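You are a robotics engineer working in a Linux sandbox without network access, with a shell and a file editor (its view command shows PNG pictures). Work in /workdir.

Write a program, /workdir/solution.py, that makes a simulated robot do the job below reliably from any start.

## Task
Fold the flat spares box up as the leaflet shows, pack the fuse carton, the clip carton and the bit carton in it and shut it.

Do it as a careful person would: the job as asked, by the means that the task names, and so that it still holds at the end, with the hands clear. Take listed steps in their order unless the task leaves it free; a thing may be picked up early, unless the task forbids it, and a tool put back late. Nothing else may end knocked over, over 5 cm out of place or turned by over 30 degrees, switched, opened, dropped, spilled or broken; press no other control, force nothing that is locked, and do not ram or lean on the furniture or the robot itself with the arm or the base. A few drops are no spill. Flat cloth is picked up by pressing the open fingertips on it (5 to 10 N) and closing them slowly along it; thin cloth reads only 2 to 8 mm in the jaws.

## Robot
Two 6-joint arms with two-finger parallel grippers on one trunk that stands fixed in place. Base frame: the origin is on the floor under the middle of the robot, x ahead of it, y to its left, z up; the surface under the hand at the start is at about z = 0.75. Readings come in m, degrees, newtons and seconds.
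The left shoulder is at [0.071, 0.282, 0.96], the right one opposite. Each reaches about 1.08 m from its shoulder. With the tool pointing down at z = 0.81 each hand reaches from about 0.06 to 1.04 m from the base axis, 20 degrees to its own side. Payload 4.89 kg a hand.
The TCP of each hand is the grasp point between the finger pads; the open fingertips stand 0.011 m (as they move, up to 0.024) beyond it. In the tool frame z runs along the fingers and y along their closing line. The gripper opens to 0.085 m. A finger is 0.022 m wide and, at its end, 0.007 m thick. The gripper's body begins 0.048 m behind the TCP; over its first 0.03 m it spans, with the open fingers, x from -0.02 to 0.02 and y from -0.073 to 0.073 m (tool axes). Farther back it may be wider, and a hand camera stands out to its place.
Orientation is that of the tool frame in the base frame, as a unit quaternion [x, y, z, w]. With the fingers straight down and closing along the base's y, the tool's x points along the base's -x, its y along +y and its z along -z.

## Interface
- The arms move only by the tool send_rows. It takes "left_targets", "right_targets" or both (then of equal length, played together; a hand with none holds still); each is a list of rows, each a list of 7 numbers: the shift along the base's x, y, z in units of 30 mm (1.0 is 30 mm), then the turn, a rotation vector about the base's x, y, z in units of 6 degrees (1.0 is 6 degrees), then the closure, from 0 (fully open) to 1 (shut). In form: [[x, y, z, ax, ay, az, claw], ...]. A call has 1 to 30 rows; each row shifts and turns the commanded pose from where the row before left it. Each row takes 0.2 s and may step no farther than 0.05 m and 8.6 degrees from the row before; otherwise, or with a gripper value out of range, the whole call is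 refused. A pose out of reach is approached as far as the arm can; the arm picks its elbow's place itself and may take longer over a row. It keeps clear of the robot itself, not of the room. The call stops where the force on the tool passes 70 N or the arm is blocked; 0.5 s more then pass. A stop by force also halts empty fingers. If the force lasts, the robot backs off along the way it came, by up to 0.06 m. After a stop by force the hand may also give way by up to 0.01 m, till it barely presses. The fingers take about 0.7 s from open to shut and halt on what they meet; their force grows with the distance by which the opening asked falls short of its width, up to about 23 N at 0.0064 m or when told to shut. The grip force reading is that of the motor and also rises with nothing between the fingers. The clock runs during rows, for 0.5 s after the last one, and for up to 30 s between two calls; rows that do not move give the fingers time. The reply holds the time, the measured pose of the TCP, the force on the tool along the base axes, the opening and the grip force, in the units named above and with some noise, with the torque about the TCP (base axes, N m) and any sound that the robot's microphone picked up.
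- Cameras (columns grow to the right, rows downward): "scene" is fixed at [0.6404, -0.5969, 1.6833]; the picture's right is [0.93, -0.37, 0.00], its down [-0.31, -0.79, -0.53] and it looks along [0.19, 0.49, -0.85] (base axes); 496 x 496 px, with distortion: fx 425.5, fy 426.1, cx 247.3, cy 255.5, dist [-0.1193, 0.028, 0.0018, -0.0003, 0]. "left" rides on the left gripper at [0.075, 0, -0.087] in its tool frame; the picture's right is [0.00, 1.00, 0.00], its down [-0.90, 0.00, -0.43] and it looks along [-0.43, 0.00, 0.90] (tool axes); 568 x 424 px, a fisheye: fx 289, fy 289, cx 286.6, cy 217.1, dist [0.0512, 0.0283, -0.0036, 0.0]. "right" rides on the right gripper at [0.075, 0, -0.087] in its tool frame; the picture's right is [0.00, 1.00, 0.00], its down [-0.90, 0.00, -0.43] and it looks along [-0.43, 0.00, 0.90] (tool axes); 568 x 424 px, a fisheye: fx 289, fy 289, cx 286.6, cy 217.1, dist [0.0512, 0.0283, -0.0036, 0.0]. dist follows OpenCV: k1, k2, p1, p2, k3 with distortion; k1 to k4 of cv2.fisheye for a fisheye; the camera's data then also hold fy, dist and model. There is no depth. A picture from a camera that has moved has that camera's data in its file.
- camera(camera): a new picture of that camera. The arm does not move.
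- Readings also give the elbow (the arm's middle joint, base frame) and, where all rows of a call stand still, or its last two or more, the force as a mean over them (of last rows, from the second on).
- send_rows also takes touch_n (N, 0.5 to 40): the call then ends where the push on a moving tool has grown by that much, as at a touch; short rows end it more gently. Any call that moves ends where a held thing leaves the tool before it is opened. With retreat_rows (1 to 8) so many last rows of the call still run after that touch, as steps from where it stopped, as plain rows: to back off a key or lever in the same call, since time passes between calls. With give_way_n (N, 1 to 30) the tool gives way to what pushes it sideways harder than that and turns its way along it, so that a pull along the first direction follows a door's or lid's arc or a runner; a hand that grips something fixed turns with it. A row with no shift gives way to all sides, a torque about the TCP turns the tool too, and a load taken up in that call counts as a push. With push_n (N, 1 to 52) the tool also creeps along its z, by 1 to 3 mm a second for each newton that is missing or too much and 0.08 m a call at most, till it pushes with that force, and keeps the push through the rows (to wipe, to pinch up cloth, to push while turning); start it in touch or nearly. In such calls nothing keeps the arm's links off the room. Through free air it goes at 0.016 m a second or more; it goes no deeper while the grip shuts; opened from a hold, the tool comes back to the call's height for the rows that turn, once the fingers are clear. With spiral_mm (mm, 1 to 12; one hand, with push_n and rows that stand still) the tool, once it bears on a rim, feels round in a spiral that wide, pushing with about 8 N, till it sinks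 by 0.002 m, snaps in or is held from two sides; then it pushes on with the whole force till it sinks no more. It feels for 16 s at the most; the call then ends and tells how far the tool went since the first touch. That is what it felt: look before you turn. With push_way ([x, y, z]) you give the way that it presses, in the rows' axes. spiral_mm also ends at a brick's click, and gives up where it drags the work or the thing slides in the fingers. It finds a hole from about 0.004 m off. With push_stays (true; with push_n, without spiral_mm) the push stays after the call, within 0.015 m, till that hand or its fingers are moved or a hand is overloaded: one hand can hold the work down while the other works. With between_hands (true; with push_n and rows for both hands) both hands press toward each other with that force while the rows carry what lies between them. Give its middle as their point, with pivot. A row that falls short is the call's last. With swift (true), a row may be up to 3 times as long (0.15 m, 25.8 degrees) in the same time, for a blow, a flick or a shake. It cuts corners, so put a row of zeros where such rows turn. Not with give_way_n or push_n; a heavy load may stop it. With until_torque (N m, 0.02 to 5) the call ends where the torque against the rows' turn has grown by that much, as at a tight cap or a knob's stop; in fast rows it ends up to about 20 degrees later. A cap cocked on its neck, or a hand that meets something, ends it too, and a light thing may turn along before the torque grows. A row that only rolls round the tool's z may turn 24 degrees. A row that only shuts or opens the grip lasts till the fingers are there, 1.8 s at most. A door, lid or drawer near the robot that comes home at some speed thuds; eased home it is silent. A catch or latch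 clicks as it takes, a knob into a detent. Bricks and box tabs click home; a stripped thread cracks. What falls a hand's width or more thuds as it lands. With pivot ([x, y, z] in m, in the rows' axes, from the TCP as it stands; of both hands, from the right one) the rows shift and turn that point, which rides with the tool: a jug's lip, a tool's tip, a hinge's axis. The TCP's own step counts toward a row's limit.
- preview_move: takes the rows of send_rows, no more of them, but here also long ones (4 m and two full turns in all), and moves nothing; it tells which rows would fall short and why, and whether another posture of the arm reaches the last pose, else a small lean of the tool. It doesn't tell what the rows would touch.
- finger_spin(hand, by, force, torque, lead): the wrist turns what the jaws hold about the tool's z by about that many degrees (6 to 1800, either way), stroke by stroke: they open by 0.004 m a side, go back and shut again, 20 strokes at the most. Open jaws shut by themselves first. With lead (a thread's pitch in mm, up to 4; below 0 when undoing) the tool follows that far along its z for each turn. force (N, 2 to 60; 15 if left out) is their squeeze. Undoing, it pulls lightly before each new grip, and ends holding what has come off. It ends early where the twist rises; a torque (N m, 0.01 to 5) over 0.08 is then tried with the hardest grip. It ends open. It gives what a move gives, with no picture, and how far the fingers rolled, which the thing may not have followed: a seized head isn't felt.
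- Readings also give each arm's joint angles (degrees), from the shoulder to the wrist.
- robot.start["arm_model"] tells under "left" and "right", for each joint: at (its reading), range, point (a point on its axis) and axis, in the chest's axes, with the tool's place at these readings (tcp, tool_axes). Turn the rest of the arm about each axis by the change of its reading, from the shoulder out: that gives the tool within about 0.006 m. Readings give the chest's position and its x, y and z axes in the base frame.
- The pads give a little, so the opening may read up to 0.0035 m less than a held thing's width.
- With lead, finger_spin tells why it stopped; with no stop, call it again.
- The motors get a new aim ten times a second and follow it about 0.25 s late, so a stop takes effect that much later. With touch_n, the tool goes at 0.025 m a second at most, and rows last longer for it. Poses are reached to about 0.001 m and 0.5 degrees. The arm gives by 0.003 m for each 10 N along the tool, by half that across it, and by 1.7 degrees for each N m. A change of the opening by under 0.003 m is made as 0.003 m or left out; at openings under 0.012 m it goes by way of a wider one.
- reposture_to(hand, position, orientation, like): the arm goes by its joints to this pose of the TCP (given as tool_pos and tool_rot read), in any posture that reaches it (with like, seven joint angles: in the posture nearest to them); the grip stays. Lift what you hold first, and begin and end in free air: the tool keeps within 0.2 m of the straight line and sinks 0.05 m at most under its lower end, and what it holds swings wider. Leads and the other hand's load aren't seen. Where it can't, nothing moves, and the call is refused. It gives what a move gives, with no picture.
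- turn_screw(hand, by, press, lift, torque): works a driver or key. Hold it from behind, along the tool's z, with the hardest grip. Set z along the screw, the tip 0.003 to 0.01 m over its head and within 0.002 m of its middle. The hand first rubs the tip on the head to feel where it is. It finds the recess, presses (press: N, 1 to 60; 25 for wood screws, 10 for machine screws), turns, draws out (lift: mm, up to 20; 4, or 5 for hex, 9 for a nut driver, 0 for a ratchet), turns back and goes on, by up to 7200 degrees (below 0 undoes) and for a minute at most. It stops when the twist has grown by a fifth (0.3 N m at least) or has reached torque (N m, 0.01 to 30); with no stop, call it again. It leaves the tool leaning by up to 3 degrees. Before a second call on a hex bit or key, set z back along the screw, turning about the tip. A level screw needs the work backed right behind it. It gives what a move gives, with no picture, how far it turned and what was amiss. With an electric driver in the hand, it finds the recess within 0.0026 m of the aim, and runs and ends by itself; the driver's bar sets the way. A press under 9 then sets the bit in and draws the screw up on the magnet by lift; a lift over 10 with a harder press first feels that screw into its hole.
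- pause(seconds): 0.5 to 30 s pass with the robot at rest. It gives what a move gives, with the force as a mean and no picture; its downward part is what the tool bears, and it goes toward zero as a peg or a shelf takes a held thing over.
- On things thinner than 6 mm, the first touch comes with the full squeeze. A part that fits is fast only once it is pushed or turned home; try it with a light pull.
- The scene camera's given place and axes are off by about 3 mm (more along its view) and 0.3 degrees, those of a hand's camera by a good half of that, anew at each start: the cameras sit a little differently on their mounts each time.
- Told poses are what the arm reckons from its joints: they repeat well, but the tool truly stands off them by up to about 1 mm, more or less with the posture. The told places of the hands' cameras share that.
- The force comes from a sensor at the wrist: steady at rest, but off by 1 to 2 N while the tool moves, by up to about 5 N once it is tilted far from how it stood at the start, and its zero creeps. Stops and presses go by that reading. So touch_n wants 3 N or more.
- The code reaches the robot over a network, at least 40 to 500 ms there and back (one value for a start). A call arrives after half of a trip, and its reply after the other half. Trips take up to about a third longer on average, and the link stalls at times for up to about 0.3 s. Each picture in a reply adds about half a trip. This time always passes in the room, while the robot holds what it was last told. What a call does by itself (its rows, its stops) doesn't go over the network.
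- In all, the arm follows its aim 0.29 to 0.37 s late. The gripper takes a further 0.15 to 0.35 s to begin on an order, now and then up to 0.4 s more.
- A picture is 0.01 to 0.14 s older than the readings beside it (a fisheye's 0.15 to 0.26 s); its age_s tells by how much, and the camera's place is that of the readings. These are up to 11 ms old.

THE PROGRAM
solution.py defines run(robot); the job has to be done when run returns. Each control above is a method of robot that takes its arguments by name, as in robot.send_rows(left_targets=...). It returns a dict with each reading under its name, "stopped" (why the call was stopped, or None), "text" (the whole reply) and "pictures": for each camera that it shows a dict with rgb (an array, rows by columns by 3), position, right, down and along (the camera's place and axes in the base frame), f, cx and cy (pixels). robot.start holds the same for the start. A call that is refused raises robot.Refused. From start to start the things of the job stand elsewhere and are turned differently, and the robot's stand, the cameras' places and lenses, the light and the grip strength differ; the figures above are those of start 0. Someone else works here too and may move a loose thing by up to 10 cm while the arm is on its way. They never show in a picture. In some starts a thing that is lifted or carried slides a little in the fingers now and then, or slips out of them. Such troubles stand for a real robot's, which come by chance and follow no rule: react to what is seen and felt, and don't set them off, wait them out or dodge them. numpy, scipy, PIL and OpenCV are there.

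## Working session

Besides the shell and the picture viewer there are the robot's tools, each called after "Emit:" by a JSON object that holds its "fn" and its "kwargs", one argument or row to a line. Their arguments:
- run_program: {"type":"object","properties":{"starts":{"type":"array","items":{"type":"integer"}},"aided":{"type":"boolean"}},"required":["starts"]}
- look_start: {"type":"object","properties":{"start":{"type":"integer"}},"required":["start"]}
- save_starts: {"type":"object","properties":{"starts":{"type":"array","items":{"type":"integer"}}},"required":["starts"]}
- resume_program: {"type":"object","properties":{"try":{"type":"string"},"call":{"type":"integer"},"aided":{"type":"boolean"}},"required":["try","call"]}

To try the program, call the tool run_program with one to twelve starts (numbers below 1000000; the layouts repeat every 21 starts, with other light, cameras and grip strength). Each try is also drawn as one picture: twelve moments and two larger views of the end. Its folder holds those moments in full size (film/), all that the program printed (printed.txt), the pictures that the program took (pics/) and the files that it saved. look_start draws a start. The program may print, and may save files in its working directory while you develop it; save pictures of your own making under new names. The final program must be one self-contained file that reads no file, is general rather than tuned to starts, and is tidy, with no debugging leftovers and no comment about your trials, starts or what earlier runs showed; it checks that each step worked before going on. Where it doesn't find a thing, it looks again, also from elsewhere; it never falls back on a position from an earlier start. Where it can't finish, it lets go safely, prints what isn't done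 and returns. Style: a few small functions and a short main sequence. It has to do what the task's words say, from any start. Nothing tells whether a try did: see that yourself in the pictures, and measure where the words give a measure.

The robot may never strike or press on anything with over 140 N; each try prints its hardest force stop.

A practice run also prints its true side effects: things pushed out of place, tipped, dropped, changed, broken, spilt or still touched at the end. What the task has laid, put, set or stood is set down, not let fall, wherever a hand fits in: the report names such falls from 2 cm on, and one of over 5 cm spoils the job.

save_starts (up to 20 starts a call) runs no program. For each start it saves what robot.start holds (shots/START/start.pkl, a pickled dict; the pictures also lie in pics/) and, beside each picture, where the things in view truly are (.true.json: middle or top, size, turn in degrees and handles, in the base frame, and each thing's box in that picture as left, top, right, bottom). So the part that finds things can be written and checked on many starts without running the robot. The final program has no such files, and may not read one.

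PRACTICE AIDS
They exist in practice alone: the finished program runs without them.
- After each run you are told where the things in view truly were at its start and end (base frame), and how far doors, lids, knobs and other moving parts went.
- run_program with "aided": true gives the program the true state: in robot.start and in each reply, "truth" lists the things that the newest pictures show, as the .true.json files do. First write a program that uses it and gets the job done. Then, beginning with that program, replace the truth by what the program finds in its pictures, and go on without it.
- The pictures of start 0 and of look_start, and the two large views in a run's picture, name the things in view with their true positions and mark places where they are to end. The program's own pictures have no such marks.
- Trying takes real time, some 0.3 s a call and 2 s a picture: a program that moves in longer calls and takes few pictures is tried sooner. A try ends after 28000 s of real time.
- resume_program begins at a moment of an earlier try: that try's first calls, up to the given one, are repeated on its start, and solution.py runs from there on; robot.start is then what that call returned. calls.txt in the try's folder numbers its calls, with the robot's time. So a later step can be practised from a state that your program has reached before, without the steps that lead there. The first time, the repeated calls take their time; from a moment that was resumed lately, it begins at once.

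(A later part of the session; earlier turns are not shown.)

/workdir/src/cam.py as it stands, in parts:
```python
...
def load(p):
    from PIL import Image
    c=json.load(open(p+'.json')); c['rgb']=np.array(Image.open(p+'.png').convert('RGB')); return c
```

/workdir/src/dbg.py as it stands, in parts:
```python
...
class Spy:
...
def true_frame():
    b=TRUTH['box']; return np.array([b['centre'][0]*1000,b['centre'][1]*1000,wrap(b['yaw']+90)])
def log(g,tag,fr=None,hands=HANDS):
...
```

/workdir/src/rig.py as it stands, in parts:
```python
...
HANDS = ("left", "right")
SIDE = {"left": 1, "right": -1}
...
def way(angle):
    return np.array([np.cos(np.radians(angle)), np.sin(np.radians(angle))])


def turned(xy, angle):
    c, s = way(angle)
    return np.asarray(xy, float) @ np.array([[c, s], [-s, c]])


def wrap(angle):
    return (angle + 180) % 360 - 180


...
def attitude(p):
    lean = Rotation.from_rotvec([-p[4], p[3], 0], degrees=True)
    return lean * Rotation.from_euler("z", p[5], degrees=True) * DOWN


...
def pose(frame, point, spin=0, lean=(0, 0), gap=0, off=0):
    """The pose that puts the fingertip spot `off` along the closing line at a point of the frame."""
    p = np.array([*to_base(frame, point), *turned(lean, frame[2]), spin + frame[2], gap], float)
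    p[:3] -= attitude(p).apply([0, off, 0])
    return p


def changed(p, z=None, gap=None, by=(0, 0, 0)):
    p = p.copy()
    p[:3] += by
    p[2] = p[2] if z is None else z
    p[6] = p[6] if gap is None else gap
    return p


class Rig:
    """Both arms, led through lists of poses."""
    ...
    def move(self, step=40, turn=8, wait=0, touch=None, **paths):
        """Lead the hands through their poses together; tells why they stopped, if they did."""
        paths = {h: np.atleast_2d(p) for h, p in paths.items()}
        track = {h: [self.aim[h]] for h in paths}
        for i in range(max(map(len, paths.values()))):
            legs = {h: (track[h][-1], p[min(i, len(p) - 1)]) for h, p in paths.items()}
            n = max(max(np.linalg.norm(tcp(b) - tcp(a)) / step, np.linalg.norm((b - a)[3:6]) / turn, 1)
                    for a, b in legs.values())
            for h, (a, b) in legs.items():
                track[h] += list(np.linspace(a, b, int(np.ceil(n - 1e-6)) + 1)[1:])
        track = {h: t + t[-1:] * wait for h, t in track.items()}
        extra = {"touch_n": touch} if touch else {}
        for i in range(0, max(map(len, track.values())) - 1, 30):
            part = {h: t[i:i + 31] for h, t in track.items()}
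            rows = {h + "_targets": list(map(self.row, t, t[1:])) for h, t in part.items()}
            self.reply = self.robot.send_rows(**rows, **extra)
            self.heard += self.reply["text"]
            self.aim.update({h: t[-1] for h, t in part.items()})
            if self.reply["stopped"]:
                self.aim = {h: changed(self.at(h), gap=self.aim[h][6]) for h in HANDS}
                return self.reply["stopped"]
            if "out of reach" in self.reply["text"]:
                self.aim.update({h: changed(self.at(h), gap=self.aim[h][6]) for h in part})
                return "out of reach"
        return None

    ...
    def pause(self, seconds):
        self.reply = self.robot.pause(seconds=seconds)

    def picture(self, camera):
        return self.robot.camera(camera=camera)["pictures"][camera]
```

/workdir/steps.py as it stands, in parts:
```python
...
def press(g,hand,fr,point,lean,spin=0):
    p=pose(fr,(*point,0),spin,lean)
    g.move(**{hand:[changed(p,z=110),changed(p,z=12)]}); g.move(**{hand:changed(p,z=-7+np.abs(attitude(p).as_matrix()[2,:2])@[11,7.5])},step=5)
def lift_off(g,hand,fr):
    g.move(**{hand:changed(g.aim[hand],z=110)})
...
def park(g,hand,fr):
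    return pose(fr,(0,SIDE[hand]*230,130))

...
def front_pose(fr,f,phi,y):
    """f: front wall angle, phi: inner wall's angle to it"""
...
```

Emit:
{"fn": "resume_program", "kwargs": {
  "try": "018_start2",
  "call": 48,
  "aided": true
}}

```text
start 2: the program ran to its end; ended at 176 s after 13 calls; force stops 0; side effects: spares box is still touched; picture: runs/019_start2/film.png
truly, at the start (base frame, m): flat spares box middle [0.739, -0.137, 0.751], turned -1.0 degrees; fuse carton middle [0.627, 0.305, 0.769], turned -98.0 degrees; flat spares box inside top [0.739, -0.135, 0.753], turned -1.0 degrees; clip carton middle [0.709, 0.298, 0.769], turned -94.0 degrees; bit carton middle [0.79, 0.292, 0.768], turned -90.0 degrees; flat spares box left side middle [0.628, -0.134, 0.751], turned to 0.0 degrees (shut 90.0, open 0.0); flat spares box left front ear middle [0.626, -0.247, 0.751], turned to -0.0 degrees (shut 90.0, open 0.0); flat spares box left back ear middle [0.631, -0.024, 0.751], turned to 0.0 degrees (shut 90.0, open 0.0); spares board middle [0.709, 0.298, 0.754], turned -94.0 degrees; flat spares box front wall middle [0.737, -0.248, 0.751], turned to -0.0 degrees (shut 90.0, open 0.0); flat spares box wall top middle [0.736, -0.276, 0.751], turned to -0.0 degrees (shut 90.0, open 0.0); flat spares box back wall middle [0.742, -0.026, 0.751], turned to -0.0 degrees (shut 90.0, open 0.0); flat spares box inner wall middle [0.735, -0.303, 0.751], turned to -0.0 degrees (shut 90.0, open 0.0); flat spares box left lid wing middle [0.643, 0.086, 0.751], turned to 0.0 degrees (shut 90.0, open 0.0); flat spares box lid flap middle [0.746, 0.182, 0.751], turned to 0.0 degrees (shut 90.0, open 0.0); steel parts dish middle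 [0.68, 0.64, 0.762], turned -90.0 degrees
truly, at the end (base frame, m): flat spares box middle [0.543, -0.079, 0.751], turned -89.0 degrees; fuse carton middle [0.627, 0.305, 0.769], turned -98.0 degrees; flat spares box inside top [0.545, -0.079, 0.753], turned -89.0 degrees; clip carton middle [0.709, 0.298, 0.769], turned -94.0 degrees; bit carton middle [0.79, 0.292, 0.768], turned -90.0 degrees; flat spares box right side middle [0.545, -0.166, 0.776], turned to 90.4 degrees (shut 90.0, open 0.0); flat spares box right back ear middle [0.632, -0.137, 0.776], turned to 79.7 degrees (shut 90.0, open 0.0); flat spares box inner wall middle [0.448, -0.081, 0.811], turned to 35.7 degrees (shut 90.0, open 0.0); flat spares box back wall middle [0.654, -0.077, 0.751], turned to 0.0 degrees (shut 90.0, open 0.0); flat spares box wall top middle [0.427, -0.082, 0.793], turned to 56.0 degrees (shut 90.0, open 0.0); flat spares box left back ear middle [0.63, -0.018, 0.776], turned to 79.2 degrees (shut 90.0, open 0.0); flat spares box left front ear middle [0.458, -0.024, 0.776], turned to 87.6 degrees (shut 90.0, open 0.0); flat spares box right front ear middle [0.46, -0.138, 0.776], turned to 87.7 degrees (shut 90.0, open 0.0); flat spares box front wall middle [0.441, -0.081, 0.771], turned to 51.6 degrees (shut 90.0, open 0.0); flat spares box left side middle [0.541, 0.007, 0.776], turned to 90.3 degrees (shut 90.0, open 0.0); flat spares box lid middle [0.76, -0.075, 0.752], turned to -0.0 degrees (shut 90.0, open 0.0)
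truly, parts that move: flat spares box left side turns from 90 (shut) to 0 (open) degrees: 0 at the start, 0 to 156.2 on the way, 90.3 at the end; flat spares box left front ear turns from 90 (shut) to 0 (open) degrees: -0 at the start, -63.2 to 140.5 on the way, 87.6 at the end; flat spares box left back ear turns from 90 (shut) to 0 (open) degrees: 0 at the start, -63.2 to 139.3 on the way, 79.2 at the end; flat spares box front wall turns from 90 (shut) to 0 (open) degrees: -0 at the start, -1.9 to 91.2 on the way, 51.6 at the end; flat spares box wall top turns from 90 (shut) to 0 (open) degrees: -0 at the start, -0.1 to 98.5 on the way, 56 at the end; flat spares box back wall turns from 90 (shut) to 0 (open) degrees: -0 at the start, -0.1 to 0.1 on the way, 0 at the end; flat spares box inner wall turns from 90 (shut) to 0 (open) degrees: -0 at the start, -0 to 64.3 on the way, 35.7 at the end; flat spares box left lid wing turns from 90 (shut) to 0 (open) degrees: 0 at the start, 0 to 0 on the way, 0 at the end
  3 F90       l[-113.1   34.9   68.7]g46 f[-0.6 -0.4  1.3] box(2,-1,0,h0,t0) L=83 R=83 lf=88 rf=88 lb=79 rb=80 F=82 T=7 I=6
  4 phi30     l[-95.4  34.8  68.5]g46 f[-1.3 -1.6  4. ] box(2,-1,0,h0,t0) L=83 R=83 lf=91 rf=91 lb=79 rb=80 F=91 T=12 I=9
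  5 phi60     l[-83.4  34.9  63.9]g46 f[-1.4 -1.1  4.6] box(2,-1,0,h0,t0) L=83 R=83 lf=94 rf=94 lb=79 rb=80 F=91 T=38 I=13
  6 phi90     l[-72.1  34.8  56.4]g47 f[-0.2  0.9  6.1] box(2,-1,0,h0,t0) L=83 R=83 lf=99 rf=99 lb=79 rb=80 F=91 T=59 I=18
  7 phi120    l[-69.8  34.8  40.2]g37 f[ 0.2 -0.9  4.4] box(2,-1,0,h0,t0) L=90 R=90 lf=93 rf=93 lb=79 rb=80 F=90 T=95 I=16
  8 phi150    l[-74.1  34.7  28.9]g26 f[ 2.6 -0.3  6.3] box(2,-1,0,h0,t0) L=90 R=90 lf=92 rf=92 lb=79 rb=80 F=90 T=98 I=42
  9 phi180    l[-78.9  34.2  25. ]g18 f[ 8.4  0.3 14.1] box(1,-0,0,h0,t0) L=90 R=90 lf=90 rf=90 lb=79 rb=80 F=89 T=96 I=63
 10 pinch     l[-79.2  34.3  25. ]g18 f[ 5.5 -0.7 14.9] r[ 25.2 -24.9   5.8]g0 f[ 0.1 -0.6 18.3] box(1,-0,0,h0,t0) L=90 R=90 lf=90 rf=90 lb=79 rb=80 F=89 T=95 I=64
38.9
 11 open      l[-83.1  34.7  19.6]g31 f[ 2.7 -0.3  2.7] r[ 25.1 -24.9   5.9]g0 f[-0.1 -0.6 17.8] box(1,-0,0,h0,t0) L=90 R=90 lf=90 rf=90 lb=79 rb=80 F=89 T=97 I=62
 13 up        l[-84.1  35.  110.3]g30 f[0.2 0.5 0. ] r[ 24.8 -24.9   5.9]g0 f[-0.9 -0.6 17.4] box(0,0,0,h0,t0) L=90 R=90 lf=88 rf=88 lb=79 rb=80 F=52 T=56 I=36
```

```bash
cd /workdir && cat > exp.py <<'EOF'

def run(robot):
    g=Rig(Spy(robot)); g.picture('scene'); fr=true_frame(); fr[0]+=2
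    P=lambda f,phi: front_pose(fr,f,phi,35)
    under=changed(P(0,0),by=(-8,0,-38)); out=changed(under,by=(-28,0,20))
    g.move(left=[changed(out,z=100),out,out,under])
    g.move(left=[P(f,0) for f in range(-15,91,5)]+[P(90,b) for b in range(5,121,5)],wait=1); log(g,'phi120',fr,['left'])
    for gap,z in ((34,29),(28,25),(22,25),(16,27),(10,28),(0,28)):
        g.move(left=pose(fr,(-89+max(gap,10)/2,35,z),-90,gap=gap),step=3,wait=3); log(g,f'gap{gap}',fr,['left']); print(g.reply['left_gripper_force'])
    g.move(left=changed(g.aim['left'],by=(0,0,-6)),step=2,wait=3); log(g,'down',fr,['left'])
    g.move(left=changed(g.aim['left'],gap=30),wait=5); log(g,'open',fr)
    g.move(left=changed(g.aim['left'],z=110)); g.picture('left'); log(g,'up',fr)
EOF
cat src/rig.py src/dbg.py steps.py exp.py > solution.py
```

```text
(no output)
```

Emit:
{"fn": "resume_program", "kwargs": {
  "try": "018_start2",
  "call": 48,
  "aided": true
}}

```text
start 2: the program ran to its end; ended at 178 s after 14 calls; force stops 0; side effects: spares box is still touched; picture: runs/020_start2/film.png
truly, at the start (base frame, m): flat spares box middle [0.739, -0.137, 0.751], turned -1.0 degrees; fuse carton middle [0.627, 0.305, 0.769], turned -98.0 degrees; flat spares box inside top [0.739, -0.135, 0.753], turned -1.0 degrees; clip carton middle [0.709, 0.298, 0.769], turned -94.0 degrees; bit carton middle [0.79, 0.292, 0.768], turned -90.0 degrees; flat spares box left side middle [0.628, -0.134, 0.751], turned to 0.0 degrees (shut 90.0, open 0.0); flat spares box left front ear middle [0.626, -0.247, 0.751], turned to -0.0 degrees (shut 90.0, open 0.0); flat spares box left back ear middle [0.631, -0.024, 0.751], turned to 0.0 degrees (shut 90.0, open 0.0); spares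 board middle [0.709, 0.298, 0.754], turned -94.0 degrees; flat spares box front wall middle [0.737, -0.248, 0.751], turned to -0.0 degrees (shut 90.0, open 0.0); flat spares box wall top middle [0.736, -0.276, 0.751], turned to -0.0 degrees (shut 90.0, open 0.0); flat spares box back wall middle [0.742, -0.026, 0.751], turned to -0.0 degrees (shut 90.0, open 0.0); flat spares box inner wall middle [0.735, -0.303, 0.751], turned to -0.0 degrees (shut 90.0, open 0.0); flat spares box left lid wing middle [0.643, 0.086, 0.751], turned to 0.0 degrees (shut 90.0, open 0.0); flat spares box lid flap middle [0.746, 0.182, 0.751], turned to 0.0 degrees (shut 90.0, open 0.0); steel parts dish middle [0.68, 0.64, 0.762], turned -90.0 degrees
truly, at the end (base frame, m): flat spares box middle [0.543, -0.079, 0.751], turned -89.0 degrees; fuse carton middle [0.627, 0.305, 0.769], turned -98.0 degrees; flat spares box inside top [0.544, -0.079, 0.753], turned -89.0 degrees; clip carton middle [0.709, 0.298, 0.769], turned -94.0 degrees; bit carton middle [0.79, 0.292, 0.768], turned -90.0 degrees; flat spares box right side middle [0.544, -0.165, 0.776], turned to 90.4 degrees (shut 90.0, open 0.0); flat spares box right back ear middle [0.632, -0.136, 0.776], turned to 79.7 degrees (shut 90.0, open 0.0); flat spares box inner wall middle [0.449, -0.081, 0.808], turned to 42.3 degrees (shut 90.0, open 0.0); flat spares box back wall middle [0.654, -0.076, 0.751], turned to 0.0 degrees (shut 90.0, open 0.0); flat spares box wall top middle [0.427, -0.081, 0.793], turned to 56.6 degrees (shut 90.0, open 0.0); flat spares box left front ear middle [0.457, -0.024, 0.776], turned to 87.6 degrees (shut 90.0, open 0.0); flat spares box left back ear middle [0.63, -0.018, 0.776], turned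 to 79.2 degrees (shut 90.0, open 0.0); flat spares box right front ear middle [0.459, -0.138, 0.776], turned to 87.7 degrees (shut 90.0, open 0.0); flat spares box front wall middle [0.441, -0.081, 0.771], turned to 51.5 degrees (shut 90.0, open 0.0); flat spares box left side middle [0.541, 0.007, 0.776], turned to 90.4 degrees (shut 90.0, open 0.0); flat spares box lid middle [0.76, -0.074, 0.752], turned to -0.0 degrees (shut 90.0, open 0.0)
truly, parts that move: flat spares box left side turns from 90 (shut) to 0 (open) degrees: 0 at the start, 0 to 90.6 on the way, 90.4 at the end; flat spares box left front ear turns from 90 (shut) to 0 (open) degrees: -0 at the start, -0 to 93.9 on the way, 87.6 at the end; flat spares box left back ear turns from 90 (shut) to 0 (open) degrees: 0 at the start, 0 to 79.4 on the way, 79.2 at the end; flat spares box front wall turns from 90 (shut) to 0 (open) degrees: -0 at the start, -1.7 to 90.9 on the way, 51.5 at the end; flat spares box wall top turns from 90 (shut) to 0 (open) degrees: -0 at the start, -0.1 to 98.5 on the way, 56.6 at the end; flat spares box back wall turns from 90 (shut) to 0 (open) degrees: -0 at the start, -0 to 0.1 on the way, 0 at the end; flat spares box inner wall turns from 90 (shut) to 0 (open) degrees: -0 at the start, -0 to 75.6 on the way, 42.3 at the end; flat spares box left lid wing turns from 90 (shut) to 0 (open) degrees: 0 at the start, 0 to 0 on the way, 0 at the end
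  4 phi120    l[-69.8  34.6  40.6]g38 f[0.2 2.1 4.4] box(3,-1,0,h0,t0) L=90 R=90 lf=93 rf=93 lb=79 rb=80 F=90 T=94 I=17
  5 gap34     l[-70.3  34.7  32.1]g36 f[ 1.7 -0.4  7.3] box(2,-1,0,h0,t0) L=90 R=90 lf=92 rf=92 lb=79 rb=80 F=91 T=98 I=31
2.0
  6 gap28     l[-73.7  34.5  26.6]g28 f[2.2 0.4 5.5] box(2,-1,0,h0,t0) L=91 R=90 lf=90 rf=90 lb=79 rb=80 F=90 T=98 I=43
1.4
  7 gap22     l[-75.6  34.8  25.6]g23 f[ 4.2 -1.2  1.5] box(1,-0,0,h0,t0) L=91 R=90 lf=90 rf=90 lb=79 rb=80 F=90 T=98 I=52
3.5
  8 gap16     l[-78.6  34.8  25.5]g18 f[ 6.1 -2.4 -3.8] box(1,-0,0,h0,t0) L=91 R=90 lf=90 rf=90 lb=79 rb=80 F=89 T=97 I=62
8.7
  9 gap10     l[-80.7  35.1  26.3]g17 f[ 8.2 -3.  -6.7] box(0,0,0,h0,t0) L=90 R=90 lf=90 rf=90 lb=79 rb=80 F=89 T=91 I=71
23.3
 10 gap0      l[-81.1  34.8  26.3]g17 f[ 5.5 -2.6 -4.1] box(0,0,0,h0,t0) L=90 R=90 lf=90 rf=90 lb=79 rb=80 F=89 T=89 I=74
39.4
 11 down      l[-81.   34.7  26.1]g17 f[3.1 0.  9.3] box(0,0,0,h0,t0) L=90 R=90 lf=90 rf=90 lb=79 rb=80 F=89 T=88 I=76
 12 open      l[-83.   35.1  22.4]g30 f[ 2.8 -0.4  1.7] r[ 23.8 -24.5   6.1]g0 f[-3.3  0.2 18.3] box(0,0,0,h0,t0) L=90 R=90 lf=90 rf=90 lb=79 rb=80 F=88 T=87 I=69
 14 up        l[-83.5  34.8 109.5]g30 f[ 0.   0.5 -0.1] r[ 23.8 -24.5   6.1]g0 f[-3.2  0.5 17.8] box(0,0,0,h0,t0) L=90 R=90 lf=88 rf=88 lb=79 rb=80 F=52 T=57 I=42
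```

```bash
cd /workdir && python3 - <<'EOF'
s=open('exp.py').read()
s=s.replace("((34,29),(28,25),(22,25),(16,27),(10,28),(0,28))","((42,29),(38,20),(33,13),(28,9),(24,9),(19,11),(14,13),(10,14),(0,15))").replace("; print(g.reply['left_gripper_force'])","").replace("f'gap{gap}'","f'g{gap} {g.reply[\"left_gripper_force\"]:.0f}N'")
s=s.replace("by=(0,0,-6)","by=(0,0,-8)")
open('exp.py','w').write(s)
EOF
cat src/rig.py src/dbg.py steps.py exp.py > solution.py; python3 -m py_compile solution.py
```

```text
(no output)
```

Emit:
{"fn": "resume_program", "kwargs": {
  "try": "018_start2",
  "call": 48,
  "aided": true
}}

```text
start 2: the program ran to its end; ended at 185 s after 17 calls; force stops 0; side effects: spares box is still touched; picture: runs/021_start2/film.png
truly, at the start (base frame, m): flat spares box middle [0.739, -0.137, 0.751], turned -1.0 degrees; fuse carton middle [0.627, 0.305, 0.769], turned -98.0 degrees; flat spares box inside top [0.739, -0.135, 0.753], turned -1.0 degrees; clip carton middle [0.709, 0.298, 0.769], turned -94.0 degrees; bit carton middle [0.79, 0.292, 0.768], turned -90.0 degrees; flat spares box left side middle [0.628, -0.134, 0.751], turned to 0.0 degrees (shut 90.0, open 0.0); flat spares box left front ear middle [0.626, -0.247, 0.751], turned to -0.0 degrees (shut 90.0, open 0.0); flat spares box left back ear middle [0.631, -0.024, 0.751], turned to 0.0 degrees (shut 90.0, open 0.0); spares board middle [0.709, 0.298, 0.754], turned -94.0 degrees; flat spares box front wall middle [0.737, -0.248, 0.751], turned to -0.0 degrees (shut 90.0, open 0.0); flat spares box wall top middle [0.736, -0.276, 0.751], turned to -0.0 degrees (shut 90.0, open 0.0); flat spares box back wall middle [0.742, -0.026, 0.751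], turned to -0.0 degrees (shut 90.0, open 0.0); flat spares box inner wall middle [0.735, -0.303, 0.751], turned to -0.0 degrees (shut 90.0, open 0.0); flat spares box left lid wing middle [0.643, 0.086, 0.751], turned to 0.0 degrees (shut 90.0, open 0.0); flat spares box lid flap middle [0.746, 0.182, 0.751], turned to 0.0 degrees (shut 90.0, open 0.0); steel parts dish middle [0.68, 0.64, 0.762], turned -90.0 degrees
truly, at the end (base frame, m): flat spares box middle [0.543, -0.079, 0.751], turned -89.0 degrees; fuse carton middle [0.627, 0.305, 0.769], turned -98.0 degrees; flat spares box inside top [0.545, -0.079, 0.753], turned -89.0 degrees; clip carton middle [0.709, 0.298, 0.769], turned -94.0 degrees; bit carton middle [0.79, 0.292, 0.768], turned -90.0 degrees; flat spares box right side middle [0.545, -0.165, 0.776], turned to 90.5 degrees (shut 90.0, open 0.0); flat spares box right back ear middle [0.633, -0.137, 0.776], turned to 79.6 degrees (shut 90.0, open 0.0); flat spares box wall top middle [0.46, -0.081, 0.801], turned to 76.7 degrees (shut 90.0, open 0.0); flat spares box back wall middle [0.655, -0.077, 0.751], turned to 0.0 degrees (shut 90.0, open 0.0); flat spares box left back ear middle [0.631, -0.018, 0.776], turned to 79.2 degrees (shut 90.0, open 0.0); flat spares box inner wall middle [0.464, -0.081, 0.778], turned to 102.2 degrees (shut 90.0, open 0.0); flat spares box front wall middle [0.457, -0.081, 0.776], turned to 89.6 degrees (shut 90.0, open 0.0); flat spares box left side middle [0.542, 0.007, 0.776], turned to 90.5 degrees (shut 90.0, open 0.0); flat spares box lid middle [0.761, -0.075, 0.752], turned to -0.0 degrees (shut 90.0, open 0.0); flat spares box right lid wing middle [0.766, -0.176, 0.752], turned to 0.0 degrees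 (shut 90.0, open 0.0); flat spares box left lid wing middle [0.762, 0.026, 0.752], turned to 0.0 degrees (shut 90.0, open 0.0)
truly, parts that move: flat spares box left side turns from 90 (shut) to 0 (open) degrees: 0 at the start, 0 to 90.5 on the way, 90.5 at the end; flat spares box left front ear turns from 90 (shut) to 0 (open) degrees: -0 at the start, -0 to 93.9 on the way, 89.6 at the end; flat spares box left back ear turns from 90 (shut) to 0 (open) degrees: 0 at the start, 0 to 79.4 on the way, 79.2 at the end; flat spares box front wall turns from 90 (shut) to 0 (open) degrees: -0 at the start, -1.7 to 90.9 on the way, 89.6 at the end; flat spares box wall top turns from 90 (shut) to 0 (open) degrees: -0 at the start, -0.1 to 98.6 on the way, 76.7 at the end; flat spares box back wall turns from 90 (shut) to 0 (open) degrees: -0 at the start, -0 to 0.1 on the way, 0 at the end; flat spares box inner wall turns from 90 (shut) to 0 (open) degrees: -0 at the start, -0 to 110.2 on the way, 102.2 at the end; flat spares box left lid wing turns from 90 (shut) to 0 (open) degrees: 0 at the start, 0 to 0 on the way, 0 at the end
  4 phi120    l[-69.8  34.6  40.6]g38 f[0.2 2.1 4.4] box(3,-1,0,h0,t0) L=90 R=90 lf=93 rf=93 lb=79 rb=80 F=90 T=94 I=17
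  5 g42 2N    l[-66.   34.6  31.6]g42 f[1.4 0.7 6.6] box(2,-1,0,h0,t0) L=90 R=90 lf=92 rf=92 lb=79 rb=80 F=91 T=98 I=24
  6 g38 2N    l[-68.1  34.6  22.9]g40 f[ 2.5 -0.5  6.1] box(2,-1,0,h0,t0) L=90 R=90 lf=90 rf=90 lb=79 rb=80 F=90 T=99 I=43
  7 g33 2N    l[-71.3  35.   13.7]g34 f[1.5 0.1 2.6] box(2,-1,0,h0,t0) L=90 R=90 lf=90 rf=90 lb=79 rb=80 F=90 T=97 I=50
  8 g28 1N    l[-73.6  34.3   9.9]g29 f[2.  0.1 3.5] box(2,-1,0,h0,t0) L=90 R=90 lf=90 rf=90 lb=79 rb=80 F=90 T=98 I=58
  9 g24 4N    l[-74.2  34.6   9.3]g25 f[ 5.1 -1.3  2.2] box(2,-0,0,h0,t0) L=90 R=90 lf=90 rf=90 lb=79 rb=80 F=89 T=97 I=61
 10 g19 12N   l[-76.8  34.5  10. ]g22 f[ 6.6 -2.4  0. ] box(1,-0,0,h0,t0) L=90 R=90 lf=90 rf=90 lb=79 rb=80 F=89 T=90 I=72
 11 g14 7N    l[-80.1  34.8  10.9]g16 f[ 5.7 -2.4 -2.2] box(1,-0,0,h0,t0) L=90 R=90 lf=90 rf=90 lb=79 rb=80 F=89 T=74 I=97
 12 g10 6N    l[-82.6  34.6  11.4]g12 f[ 3.6 -1.3 -5.2] box(0,0,0,h0,t0) L=90 R=90 lf=90 rf=90 lb=79 rb=80 F=90 T=70 I=107
 13 g0 39N    l[-83.4  34.9  11.6]g9 f[-0.9  2.  -5.6] box(0,0,1,h0,t0) L=90 R=90 lf=90 rf=90 lb=79 rb=80 F=90 T=70 I=110
 14 down      l[-83.2  34.7  11.4]g9 f[-2.8  1.8 10.6] box(0,0,0,h0,t0) L=90 R=90 lf=90 rf=90 lb=79 rb=80 F=90 T=70 I=110
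 15 open      l[-83.4  34.7   6.4]g30 f[ 0.1 -0.   0.1] r[ 24.9 -24.9   5.8]g0 f[-0.6 -0.5 18.3] box(0,0,0,h0,t0) L=90 R=90 lf=90 rf=90 lb=79 rb=80 F=90 T=76 I=103
 17 up        l[-83.7  34.7 110. ]g30 f[ 0.3  0.2 -0.3] r[ 24.9 -24.9   5.8]g0 f[-0.4 -0.7 17.8] box(0,0,0,h0,t0) L=90 R=90 lf=90 rf=90 lb=79 rb=80 F=90 T=77 I=102
```

```bash
cd /workdir
cat >> steps.py <<'EOF'
def crease(g,hand,fr,hinge,out,r,top,hold=5,back=70):
    """Fold an overhanging panel up from below; out: direction of the panel."""
    o=way(out); spin=(out-90+45*SIDE[hand]+90)%180-90-45*SIDE[hand]
    def at(a):
        c,n=way(a); lean=o*float(np.interp(a,[110,170],[45,15]))
        p=pose(fr,(*(hinge+o*(r*c+1.4*n)),1.4+r*n-1.4*c),spin,lean)
        up=attitude(p).apply([0,7.5,0])
        return changed(p,by=-up*np.sign(up[2]))
    under=changed(at(0),by=(0,0,-24)); outside=changed(under,by=(*turned(o,fr[2])*26,8))
    g.move(**{hand:[changed(outside,z=110),outside,outside,under]})
    g.move(**{hand:[at(a) for a in (*range(-10,top,10),top)]},step=8); g.pause(hold); log(g,'held',fr,[hand])
    g.move(**{hand:[at(a) for a in (*range(top-15,back,-15),back)]+[changed(at(back),z=110)]}); log(g,'rest',fr,[])
def flip(fr): return np.array([fr[0],fr[1],wrap(fr[2]+180)])
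EOF
cat > exp.py <<'EOF'

def run(robot):
    g=Rig(Spy(robot)); g.picture('scene'); fr=true_frame(); edge=500
    g.move(right=changed(g.aim['right'],by=(0,0,-8)),step=4)
    p=pose(fr,(-82,35,70),-90); g.move(left=[changed(p,z=110),p],wait=3)
    for z in (52,49,46):
        g.move(left=changed(p,z=z),step=2,wait=2); log(g,f'top{z}',fr)
    g.move(left=changed(p,z=110)); g.move(left=park(g,'left',fr)); lift_off(g,'right',fr); log(g,'top',fr,[])
    g.picture('scene'); fr=true_frame()
    grip=lambda f,z,gap: pose(f,(50,86.5,z),180,gap=gap)
    g.move(left=changed(g.aim['left'],by=(0,100,30)))
    g.move(right=[grip(fr,110,24),grip(fr,22,24)]); g.move(right=grip(fr,22,0),wait=4); log(g,'grip',fr,['right'])
    path=[np.array([np.interp(t,[0,.45,1],[fr[0],edge+50,edge+225]),fr[1],fr[2]+t*(-180-fr[2])]) for t in np.linspace(0,1,37)]
    g.move(right=[grip(f,24,0) for f in path]); fr=path[-1]; log(g,'turned',fr,['right'])
    g.move(right=grip(fr,22,24),wait=4); g.move(right=grip(fr,120,24)); g.move(right=grip(fr,120,0),wait=3)
    g.picture('scene'); fr=flip(true_frame())
    press(g,'right',fr,(-205,-15),(0,-20),90)
    crease(g,'left',fr,(-255,82),90,30,170)
    crease(g,'left',fr,(-298.8,35),180,30,170)
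    g.move(left=pose(fr,(-205,230,130))); lift_off(g,'right',fr); g.move(right=pose(fr,(-205,-230,130)))
    g.picture('scene'); fr=flip(true_frame())
    press(g,'left',fr,(-205,15),(0,20),-90)
    crease(g,'right',fr,(-255,-82),-90,30,170)
    lift_off(g,'left',fr); g.move(left=pose(fr,(-205,230,130)),right=pose(fr,(-205,-230,130))); g.picture('scene'); log(g,'end',fr)
EOF
cat src/rig.py src/dbg.py steps.py exp.py > solution.py; tail -3 runs/021_start2/calls.txt
```

```text
63 183.5 s send_rows
64 185.0 s send_rows
65 185.2 s camera
```

Emit:
{"fn": "resume_program", "kwargs": {
  "try": "021_start2",
  "call": 64,
  "aided": true
}}

```text
start 2: the program crashed; ended at 248 s after 26 calls; force stops 0; side effects: spares box lid is still touched; picture: runs/022_start2/film.png
truly, at the start (base frame, m): flat spares box middle [0.739, -0.137, 0.751], turned -1.0 degrees; fuse carton middle [0.627, 0.305, 0.769], turned -98.0 degrees; flat spares box inside top [0.739, -0.135, 0.753], turned -1.0 degrees; clip carton middle [0.709, 0.298, 0.769], turned -94.0 degrees; bit carton middle [0.79, 0.292, 0.768], turned -90.0 degrees; flat spares box left side middle [0.628, -0.134, 0.751], turned to 0.0 degrees (shut 90.0, open 0.0); flat spares box left front ear middle [0.626, -0.247, 0.751], turned to -0.0 degrees (shut 90.0, open 0.0); flat spares box left back ear middle [0.631, -0.024, 0.751], turned to 0.0 degrees (shut 90.0, open 0.0); spares board middle [0.709, 0.298, 0.754], turned -94.0 degrees; flat spares box front wall middle [0.737, -0.248, 0.751], turned to -0.0 degrees (shut 90.0, open 0.0); flat spares box wall top middle [0.736, -0.276, 0.751], turned to -0.0 degrees (shut 90.0, open 0.0); flat spares box back wall middle [0.742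, -0.026, 0.751], turned to -0.0 degrees (shut 90.0, open 0.0); flat spares box inner wall middle [0.735, -0.303, 0.751], turned to -0.0 degrees (shut 90.0, open 0.0); flat spares box left lid wing middle [0.643, 0.086, 0.751], turned to 0.0 degrees (shut 90.0, open 0.0); flat spares box lid flap middle [0.746, 0.182, 0.751], turned to 0.0 degrees (shut 90.0, open 0.0); steel parts dish middle [0.68, 0.64, 0.762], turned -90.0 degrees
truly, at the end (base frame, m): flat spares box middle [0.726, -0.079, 0.752], turned 90.0 degrees; fuse carton middle [0.627, 0.305, 0.769], turned -98.0 degrees; flat spares box inside top [0.724, -0.079, 0.753], turned 90.0 degrees; clip carton middle [0.709, 0.298, 0.769], turned -94.0 degrees; bit carton middle [0.79, 0.292, 0.768], turned -90.0 degrees; flat spares box lid middle [0.508, -0.078, 0.751], turned to -0.0 degrees (shut 90.0, open 0.0); flat spares box left lid wing middle [0.505, -0.179, 0.751], turned to 0.2 degrees (shut 90.0, open 0.0); flat spares box back wall middle [0.614, -0.079, 0.751], turned to -0.0 degrees (shut 90.0, open 0.0); flat spares box right lid wing middle [0.506, 0.002, 0.77], turned to 96.9 degrees (shut 90.0, open 0.0); flat spares box lid flap middle [0.407, -0.077, 0.751], turned to 0.0 degrees (shut 90.0, open 0.0); flat spares box left back ear middle [0.637, -0.138, 0.776], turned to 79.2 degrees (shut 90.0, open 0.0); flat spares box right back ear middle [0.638, -0.02, 0.776], turned to 79.4 degrees (shut 90.0, open 0.0); flat spares box left side middle [0.725, -0.166, 0.776], turned to 90.4 degrees (shut 90.0, open 0.0); flat spares box right side middle [0.726, 0.007, 0.776], turned to 90.5 degrees (shut 90.0, open 0.0); flat spares box inner wall middle [0.805, -0.08, 0.777], turned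 to 96.0 degrees (shut 90.0, open 0.0); flat spares box left front ear middle [0.809, -0.137, 0.776], turned to 89.6 degrees (shut 90.0, open 0.0)
truly, parts that move: flat spares box left side turns from 90 (shut) to 0 (open) degrees: 0 at the start, 0 to 90.5 on the way, 90.4 at the end; flat spares box left front ear turns from 90 (shut) to 0 (open) degrees: -0 at the start, -0 to 93.9 on the way, 89.6 at the end; flat spares box left back ear turns from 90 (shut) to 0 (open) degrees: 0 at the start, 0 to 79.4 on the way, 79.2 at the end; flat spares box front wall turns from 90 (shut) to 0 (open) degrees: -0 at the start, -1.7 to 90.9 on the way, 89.5 at the end; flat spares box wall top turns from 90 (shut) to 0 (open) degrees: -0 at the start, -0.1 to 98.6 on the way, 83.1 at the end; flat spares box back wall turns from 90 (shut) to 0 (open) degrees: -0 at the start, -0.9 to 0.1 on the way, -0 at the end; flat spares box inner wall turns from 90 (shut) to 0 (open) degrees: -0 at the start, -0 to 110.2 on the way, 96 at the end; flat spares box left lid wing turns from 90 (shut) to 0 (open) degrees: 0 at the start, 0 to 0.2 on the way, 0.2 at the end
   !4 heard: click, click
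  4 top52     l[-81.7  34.9  52.5]g0 f[-0.5  0.4  2.7] r[ 25.1 -25.    5.8]g0 f[-5.   1.  37.1] box(1,-0,0,h0,t0) L=90 R=90 lf=90 rf=90 lb=79 rb=80 F=90 T=80 I=99
  5 top49     l[-81.6  34.9  52.2]g0 f[0.  1.2 8.6] r[ 25.1 -25.    5.8]g0 f[-4.6  0.9 36.7] box(1,-0,0,h0,t0) L=90 R=90 lf=90 rf=90 lb=79 rb=80 F=90 T=80 I=99
  6 top46     l[-81.1  34.7  51.8]g0 f[-0.5  2.2 14.3] r[ 25.2 -25.1   5.8]g0 f[-4.2  0.7 36.5] box(1,-0,0,h0,t0) L=90 R=90 lf=90 rf=90 lb=79 rb=80 F=90 T=83 I=96
  9 top       box(1,-0,1,h0,t0) L=90 R=90 lf=90 rf=90 lb=79 rb=80 F=90 T=83 I=96
 13 grip      r[49.3 86.5 14.6]g3 f[ 0.8 -0.  -0.4] box(0,0,1,h0,t0) L=90 R=90 lf=90 lb=79 rb=80 F=90 T=83 I=96
 15 turned    r[50.5 87.4 16.2]g3 f[-0.6  0.2 -1.1] box(0,1,3,h0,t1) L=90 R=90 lf=90 lb=79 rb=79 F=90 T=83 I=96
 24 held      l[-254.8   59.7    9. ]g0 f[0.2 1.6 4.4] box(1,1,1,h-180,t0) L=90 R=90 lf=90 lb=79 rb=79 I=96 rw=165
 25 rest      box(1,1,1,h-180,t0) L=90 R=90 lf=90 lb=79 rb=79 I=96 rw=97
Traceback (most recent call last):
  File "solution.py", line 253, in run
    crease(g,'left',fr,(-298.8,35),180,30,170)
    ~~~~~~^^^^^^^^^^^^^^^^^^^^^^^^^^^^^^^^^^^^
  File "solution.py", line 231, in crease
    g.move(**{hand:[changed(outside,z=110),outside,outside,under]})
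    ~~~~~~^^^^^^^^^^^^^^^^^^^^^^^^^^^^^^^^^^^^^^^^^^^^^^^^^^^^^^^^^
  File "solution.py", line 111, in move
    self.reply = self.robot.send_rows(**rows, **extra)
                 ~~~~~~~~~~~~~~~~~~~~^^^^^^^^^^^^^^^^^
  File "solution.py", line 147, in call
    r=f(**k); NCALL[0]+=1; _note(r)
Refused: row 1 steps farther than a row can; nothing moved
```

```bash
cd /workdir
python3 - <<'EOF'
s=open('src/rig.py').read()
s=s.replace("np.linalg.norm((b - a)[3:6]) / turn, 1)","(np.hypot(*(b - a)[3:5]) + abs(b - a)[5]) / turn, 1)")
open('src/rig.py','w').write(s)
s=open('src/dbg.py').read()
s+='''
import json
AIMS={}
_move=Rig.move; _init=Rig.__init__; _pause=Rig.pause
def _keep(g):
    AIMS[NCALL[0]]={h:[float(v) for v in g.aim[h]] for h in HANDS}; json.dump(AIMS,open('aims.json','w'))
def _m(g,*a,**k):
    r=_move(g,*a,**k); _keep(g); return r
def _p(g,*a,**k):
    _pause(g,*a,**k); _keep(g)
def _i(g,robot):
    _init(g,robot)
    if RESUME: g.aim={h:np.array(v) for h,v in RESUME[1].items()}; NCALL[0]=RESUME[0]
Rig.move=_m; Rig.__init__=_i; Rig.pause=_p
'''
open('src/dbg.py','w').write(s)
open('mk.py','w').write('''#!/usr/bin/env python3
import sys,json,os,py_compile
res=None
if len(sys.argv)>2:
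    res=(int(sys.argv[2]),json.load(open(f'runs/{sys.argv[1]}/aims.json'))[sys.argv[2]])
parts=open('parts.txt').read().split()
open('solution.py','w').write(''.join(open(p).read()+(f'\\nRESUME={res}\\n' if p.endswith('dbg.py') else '') for p in parts))
py_compile.compile('solution.py',doraise=True)
''')
open('parts.txt','w').write('src/rig.py src/dbg.py steps.py exp.py')
s=open('exp.py').read()
s=s.replace("    g.move(right=changed(g.aim['right'],by=(0,0,-8)),step=4)\n","    g.aim['right'][2]-=8\n")
open('exp.py','w').write(s)
EOF
chmod +x mk.py; ./mk.py
```

```text
(no output)
```

Emit:
{"fn": "resume_program", "kwargs": {
  "try": "021_start2",
  "call": 64,
  "aided": true
}}

```text
start 2: the program ran to its end; ended at 304 s after 41 calls; force stops 0; side effects: none; picture: runs/023_start2/film.png
truly, at the start (base frame, m): flat spares box middle [0.739, -0.137, 0.751], turned -1.0 degrees; fuse carton middle [0.627, 0.305, 0.769], turned -98.0 degrees; flat spares box inside top [0.739, -0.135, 0.753], turned -1.0 degrees; clip carton middle [0.709, 0.298, 0.769], turned -94.0 degrees; bit carton middle [0.79, 0.292, 0.768], turned -90.0 degrees; flat spares box left side middle [0.628, -0.134, 0.751], turned to 0.0 degrees (shut 90.0, open 0.0); flat spares box left front ear middle [0.626, -0.247, 0.751], turned to -0.0 degrees (shut 90.0, open 0.0); flat spares box left back ear middle [0.631, -0.024, 0.751], turned to 0.0 degrees (shut 90.0, open 0.0); spares board middle [0.709, 0.298, 0.754], turned -94.0 degrees; flat spares box front wall middle [0.737, -0.248, 0.751], turned to -0.0 degrees (shut 90.0, open 0.0); flat spares box wall top middle [0.736, -0.276, 0.751], turned to -0.0 degrees (shut 90.0, open 0.0); flat spares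 box back wall middle [0.742, -0.026, 0.751], turned to -0.0 degrees (shut 90.0, open 0.0); flat spares box inner wall middle [0.735, -0.303, 0.751], turned to -0.0 degrees (shut 90.0, open 0.0); flat spares box left lid wing middle [0.643, 0.086, 0.751], turned to 0.0 degrees (shut 90.0, open 0.0); flat spares box lid flap middle [0.746, 0.182, 0.751], turned to 0.0 degrees (shut 90.0, open 0.0); steel parts dish middle [0.68, 0.64, 0.762], turned -90.0 degrees
truly, at the end (base frame, m): flat spares box middle [0.726, -0.081, 0.752], turned 90.0 degrees; fuse carton middle [0.627, 0.305, 0.769], turned -98.0 degrees; flat spares box inside top [0.724, -0.081, 0.753], turned 90.0 degrees; clip carton middle [0.709, 0.298, 0.769], turned -94.0 degrees; bit carton middle [0.79, 0.292, 0.768], turned -90.0 degrees; flat spares box right lid wing middle [0.505, 0.0, 0.77], turned to 96.4 degrees (shut 90.0, open 0.0); flat spares box left lid wing middle [0.505, -0.16, 0.77], turned to 94.2 degrees (shut 90.0, open 0.0); flat spares box right back ear middle [0.638, -0.021, 0.776], turned to 79.3 degrees (shut 90.0, open 0.0); flat spares box left back ear middle [0.637, -0.14, 0.776], turned to 79.1 degrees (shut 90.0, open 0.0); flat spares box lid middle [0.508, -0.08, 0.751], turned to 0.0 degrees (shut 90.0, open 0.0); flat spares box lid flap middle [0.429, -0.079, 0.771], turned to 96.4 degrees (shut 90.0, open 0.0); flat spares box left side middle [0.725, -0.167, 0.776], turned to 90.4 degrees (shut 90.0, open 0.0); spares board middle [0.709, 0.298, 0.754], turned -94.0 degrees; flat spares box right side middle [0.726, 0.005, 0.776], turned to 90.5 degrees (shut 90.0, open 0.0); flat spares box back wall middle [0.614, -0.08, 0.752], turned to -0.0 degrees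 (shut 90.0, open 0.0); big cross-head screwdriver middle [0.795, -0.475, 0.76], turned -72.0 degrees
truly, parts that move: flat spares box left side turns from 90 (shut) to 0 (open) degrees: 0 at the start, 0 to 90.5 on the way, 90.4 at the end; flat spares box left front ear turns from 90 (shut) to 0 (open) degrees: -0 at the start, -0 to 89.8 on the way, 89.6 at the end; flat spares box left back ear turns from 90 (shut) to 0 (open) degrees: 0 at the start, 0 to 79.2 on the way, 79.1 at the end; flat spares box front wall turns from 90 (shut) to 0 (open) degrees: -0 at the start, -0 to 90.3 on the way, 89.5 at the end; flat spares box wall top turns from 90 (shut) to 0 (open) degrees: -0 at the start, -0 to 82.6 on the way, 82.6 at the end; flat spares box back wall turns from 90 (shut) to 0 (open) degrees: -0 at the start, -0.7 to 0.1 on the way, -0 at the end; flat spares box inner wall turns from 90 (shut) to 0 (open) degrees: -0 at the start, -0 to 102.3 on the way, 96.5 at the end; flat spares box left lid wing turns from 90 (shut) to 0 (open) degrees: 0 at the start, 0 to 160.4 on the way, 94.2 at the end
   !3 heard: click, click
  3 top52     l[-81.4  34.9  52.6]g0 f[0.1 0.7 2.9] r[ 24.7 -24.9   6. ]g0 f[-0.2 -0.4 18.3] box(0,0,0,h0,t0) L=90 R=90 lf=90 lb=79 rb=80 F=90 T=80 I=98
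  4 top49     l[-81.3  35.   52.3]g0 f[-1.   1.6  8.3] r[ 24.8 -24.9   6. ]g0 f[-0.2 -0.4 18.1] box(1,-0,0,h0,t0) L=90 R=90 lf=90 lb=79 rb=80 F=90 T=80 I=98
  5 top46     l[-80.5  34.8  52. ]g0 f[-0.2  2.2 14.6] r[ 24.8 -25.    6. ]g0 f[ 0.1 -0.8 17.9] box(1,-0,0,h0,t0) L=90 R=90 lf=90 lb=79 rb=80 F=90 T=82 I=97
  8 top       box(0,0,1,h0,t0) L=90 R=90 lf=90 lb=79 rb=80 F=90 T=83 I=96
 12 grip      r[49.5 86.1 22.1]g3 f[ 0.6  0.4 -0.5] box(0,0,1,h0,t0) L=90 R=90 lf=90 lb=79 rb=80 F=90 T=83 I=96
 14 turned    r[50.1 87.  24.5]g3 f[-0.8  0.6 -0.8] box(1,1,3,h0,t0) L=90 R=90 lf=90 lb=79 rb=79 F=90 T=83 I=96
 23 held      l[-254.8   59.8    8.9]g0 f[-0.2  1.8  4.5] box(1,0,1,h-180,t0) L=90 R=90 lf=90 lb=79 rb=79 I=96 rw=164
 24 rest      box(1,0,1,h-180,t0) L=90 R=90 lf=90 lb=79 rb=79 I=96 rw=96
 27 held      l[-277.4   34.9    8.2]g0 f[-0.2 -0.6  3.6] box(1,-1,1,h-180,t0) L=90 R=90 lf=90 lb=79 rb=79 I=96 rw=96 fl=164
 28 rest      box(1,-1,1,h-180,t0) L=90 R=90 lf=90 lb=79 rb=79 I=96 rw=96 fl=96
 37 held      r[-254.5  -61.5    9.5]g0 f[ 1.7 -2.3  3.9] box(1,0,1,h-180,t0) L=90 R=90 lb=79 rb=79 T=83 I=96 lw=160 rw=96 fl=96
 38 rest      box(1,0,1,h-180,t0) L=90 R=90 lb=79 rb=79 T=83 I=96 lw=94 rw=96 fl=96
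 41 end       l[-205.6  231.5  129.8]g0 f[ 0.4 -0.2 -0.5] r[-205.1 -231.5  130. ]g0 f[ 0.2  0.5 -0.3] box(1,0,1,h-180,t0) L=90 R=90 lb=79 rb=79 lw=94 rw=96 fl=96
```

```bash
cd /workdir && cat >> steps.py <<'EOF'
def lid_pose(fr,a,y=20,d=148):
    c,n=way(a); lean=float(np.interp(a,[110,165],[45,0]))
    r,z=(d+49,1.4) if a<=90 else (d,50.4)
    p=pose(fr,(-86.6-r*c-1.4*n,y,z+r*n-1.4*c),-90,(-lean,0))
    return changed(p,by=-attitude(p).apply([0,7.5,0])*np.interp(a+lean,[170,180],[1,0]))
EOF
cat > exp.py <<'EOF'

def run(robot):
    g=Rig(Spy(robot)); g.picture('scene'); fr=flip(true_frame())
    press(g,'right',fr,(45,-40),(22,-15),90)
    P=lambda a: lid_pose(fr,a)
    under=changed(P(0),by=(0,0,-26)); outside=changed(under,by=(-30,0,8))
    g.move(left=[changed(outside,z=110),outside,outside,under])
    g.move(left=[P(a) for a in range(0,46,5)],step=10,wait=1); log(g,'a45',fr)
    g.move(left=[P(a) for a in range(50,91,5)],step=10,wait=1); log(g,'a90',fr)
    g.move(left=[P(a) for a in range(95,116,5)],step=10,wait=1); log(g,'a115',fr)
    g.move(right=[changed(g.aim['right'],by=(20,-20,80)),pose(fr,(60,-230,130),90)]); log(g,'let go',fr,['left'])
    for a in (130,145,160,170,180):
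        g.move(left=[P(b) for b in range(a-10,a+1,5) if b>a-(15 if a<165 else 10)],step=8,wait=1); log(g,f'a{a}',fr,['left'])
    g.move(left=changed(P(180),by=(0,0,-4)),step=2,wait=2); log(g,'push',fr,['left'])
    g.pause(4)
    g.move(left=changed(P(180),z=150),step=10); log(g,'off',fr,['left']); g.pause(5); g.picture('scene'); log(g,'later',fr,[])
EOF
./mk.py; tail -2 runs/023_start2/calls.txt; ls runs/023_start2
```

```text
104 304.1 s send_rows
105 304.3 s camera
aims.json
calls.txt
film
film.png
pics
printed.txt
solution.py
```

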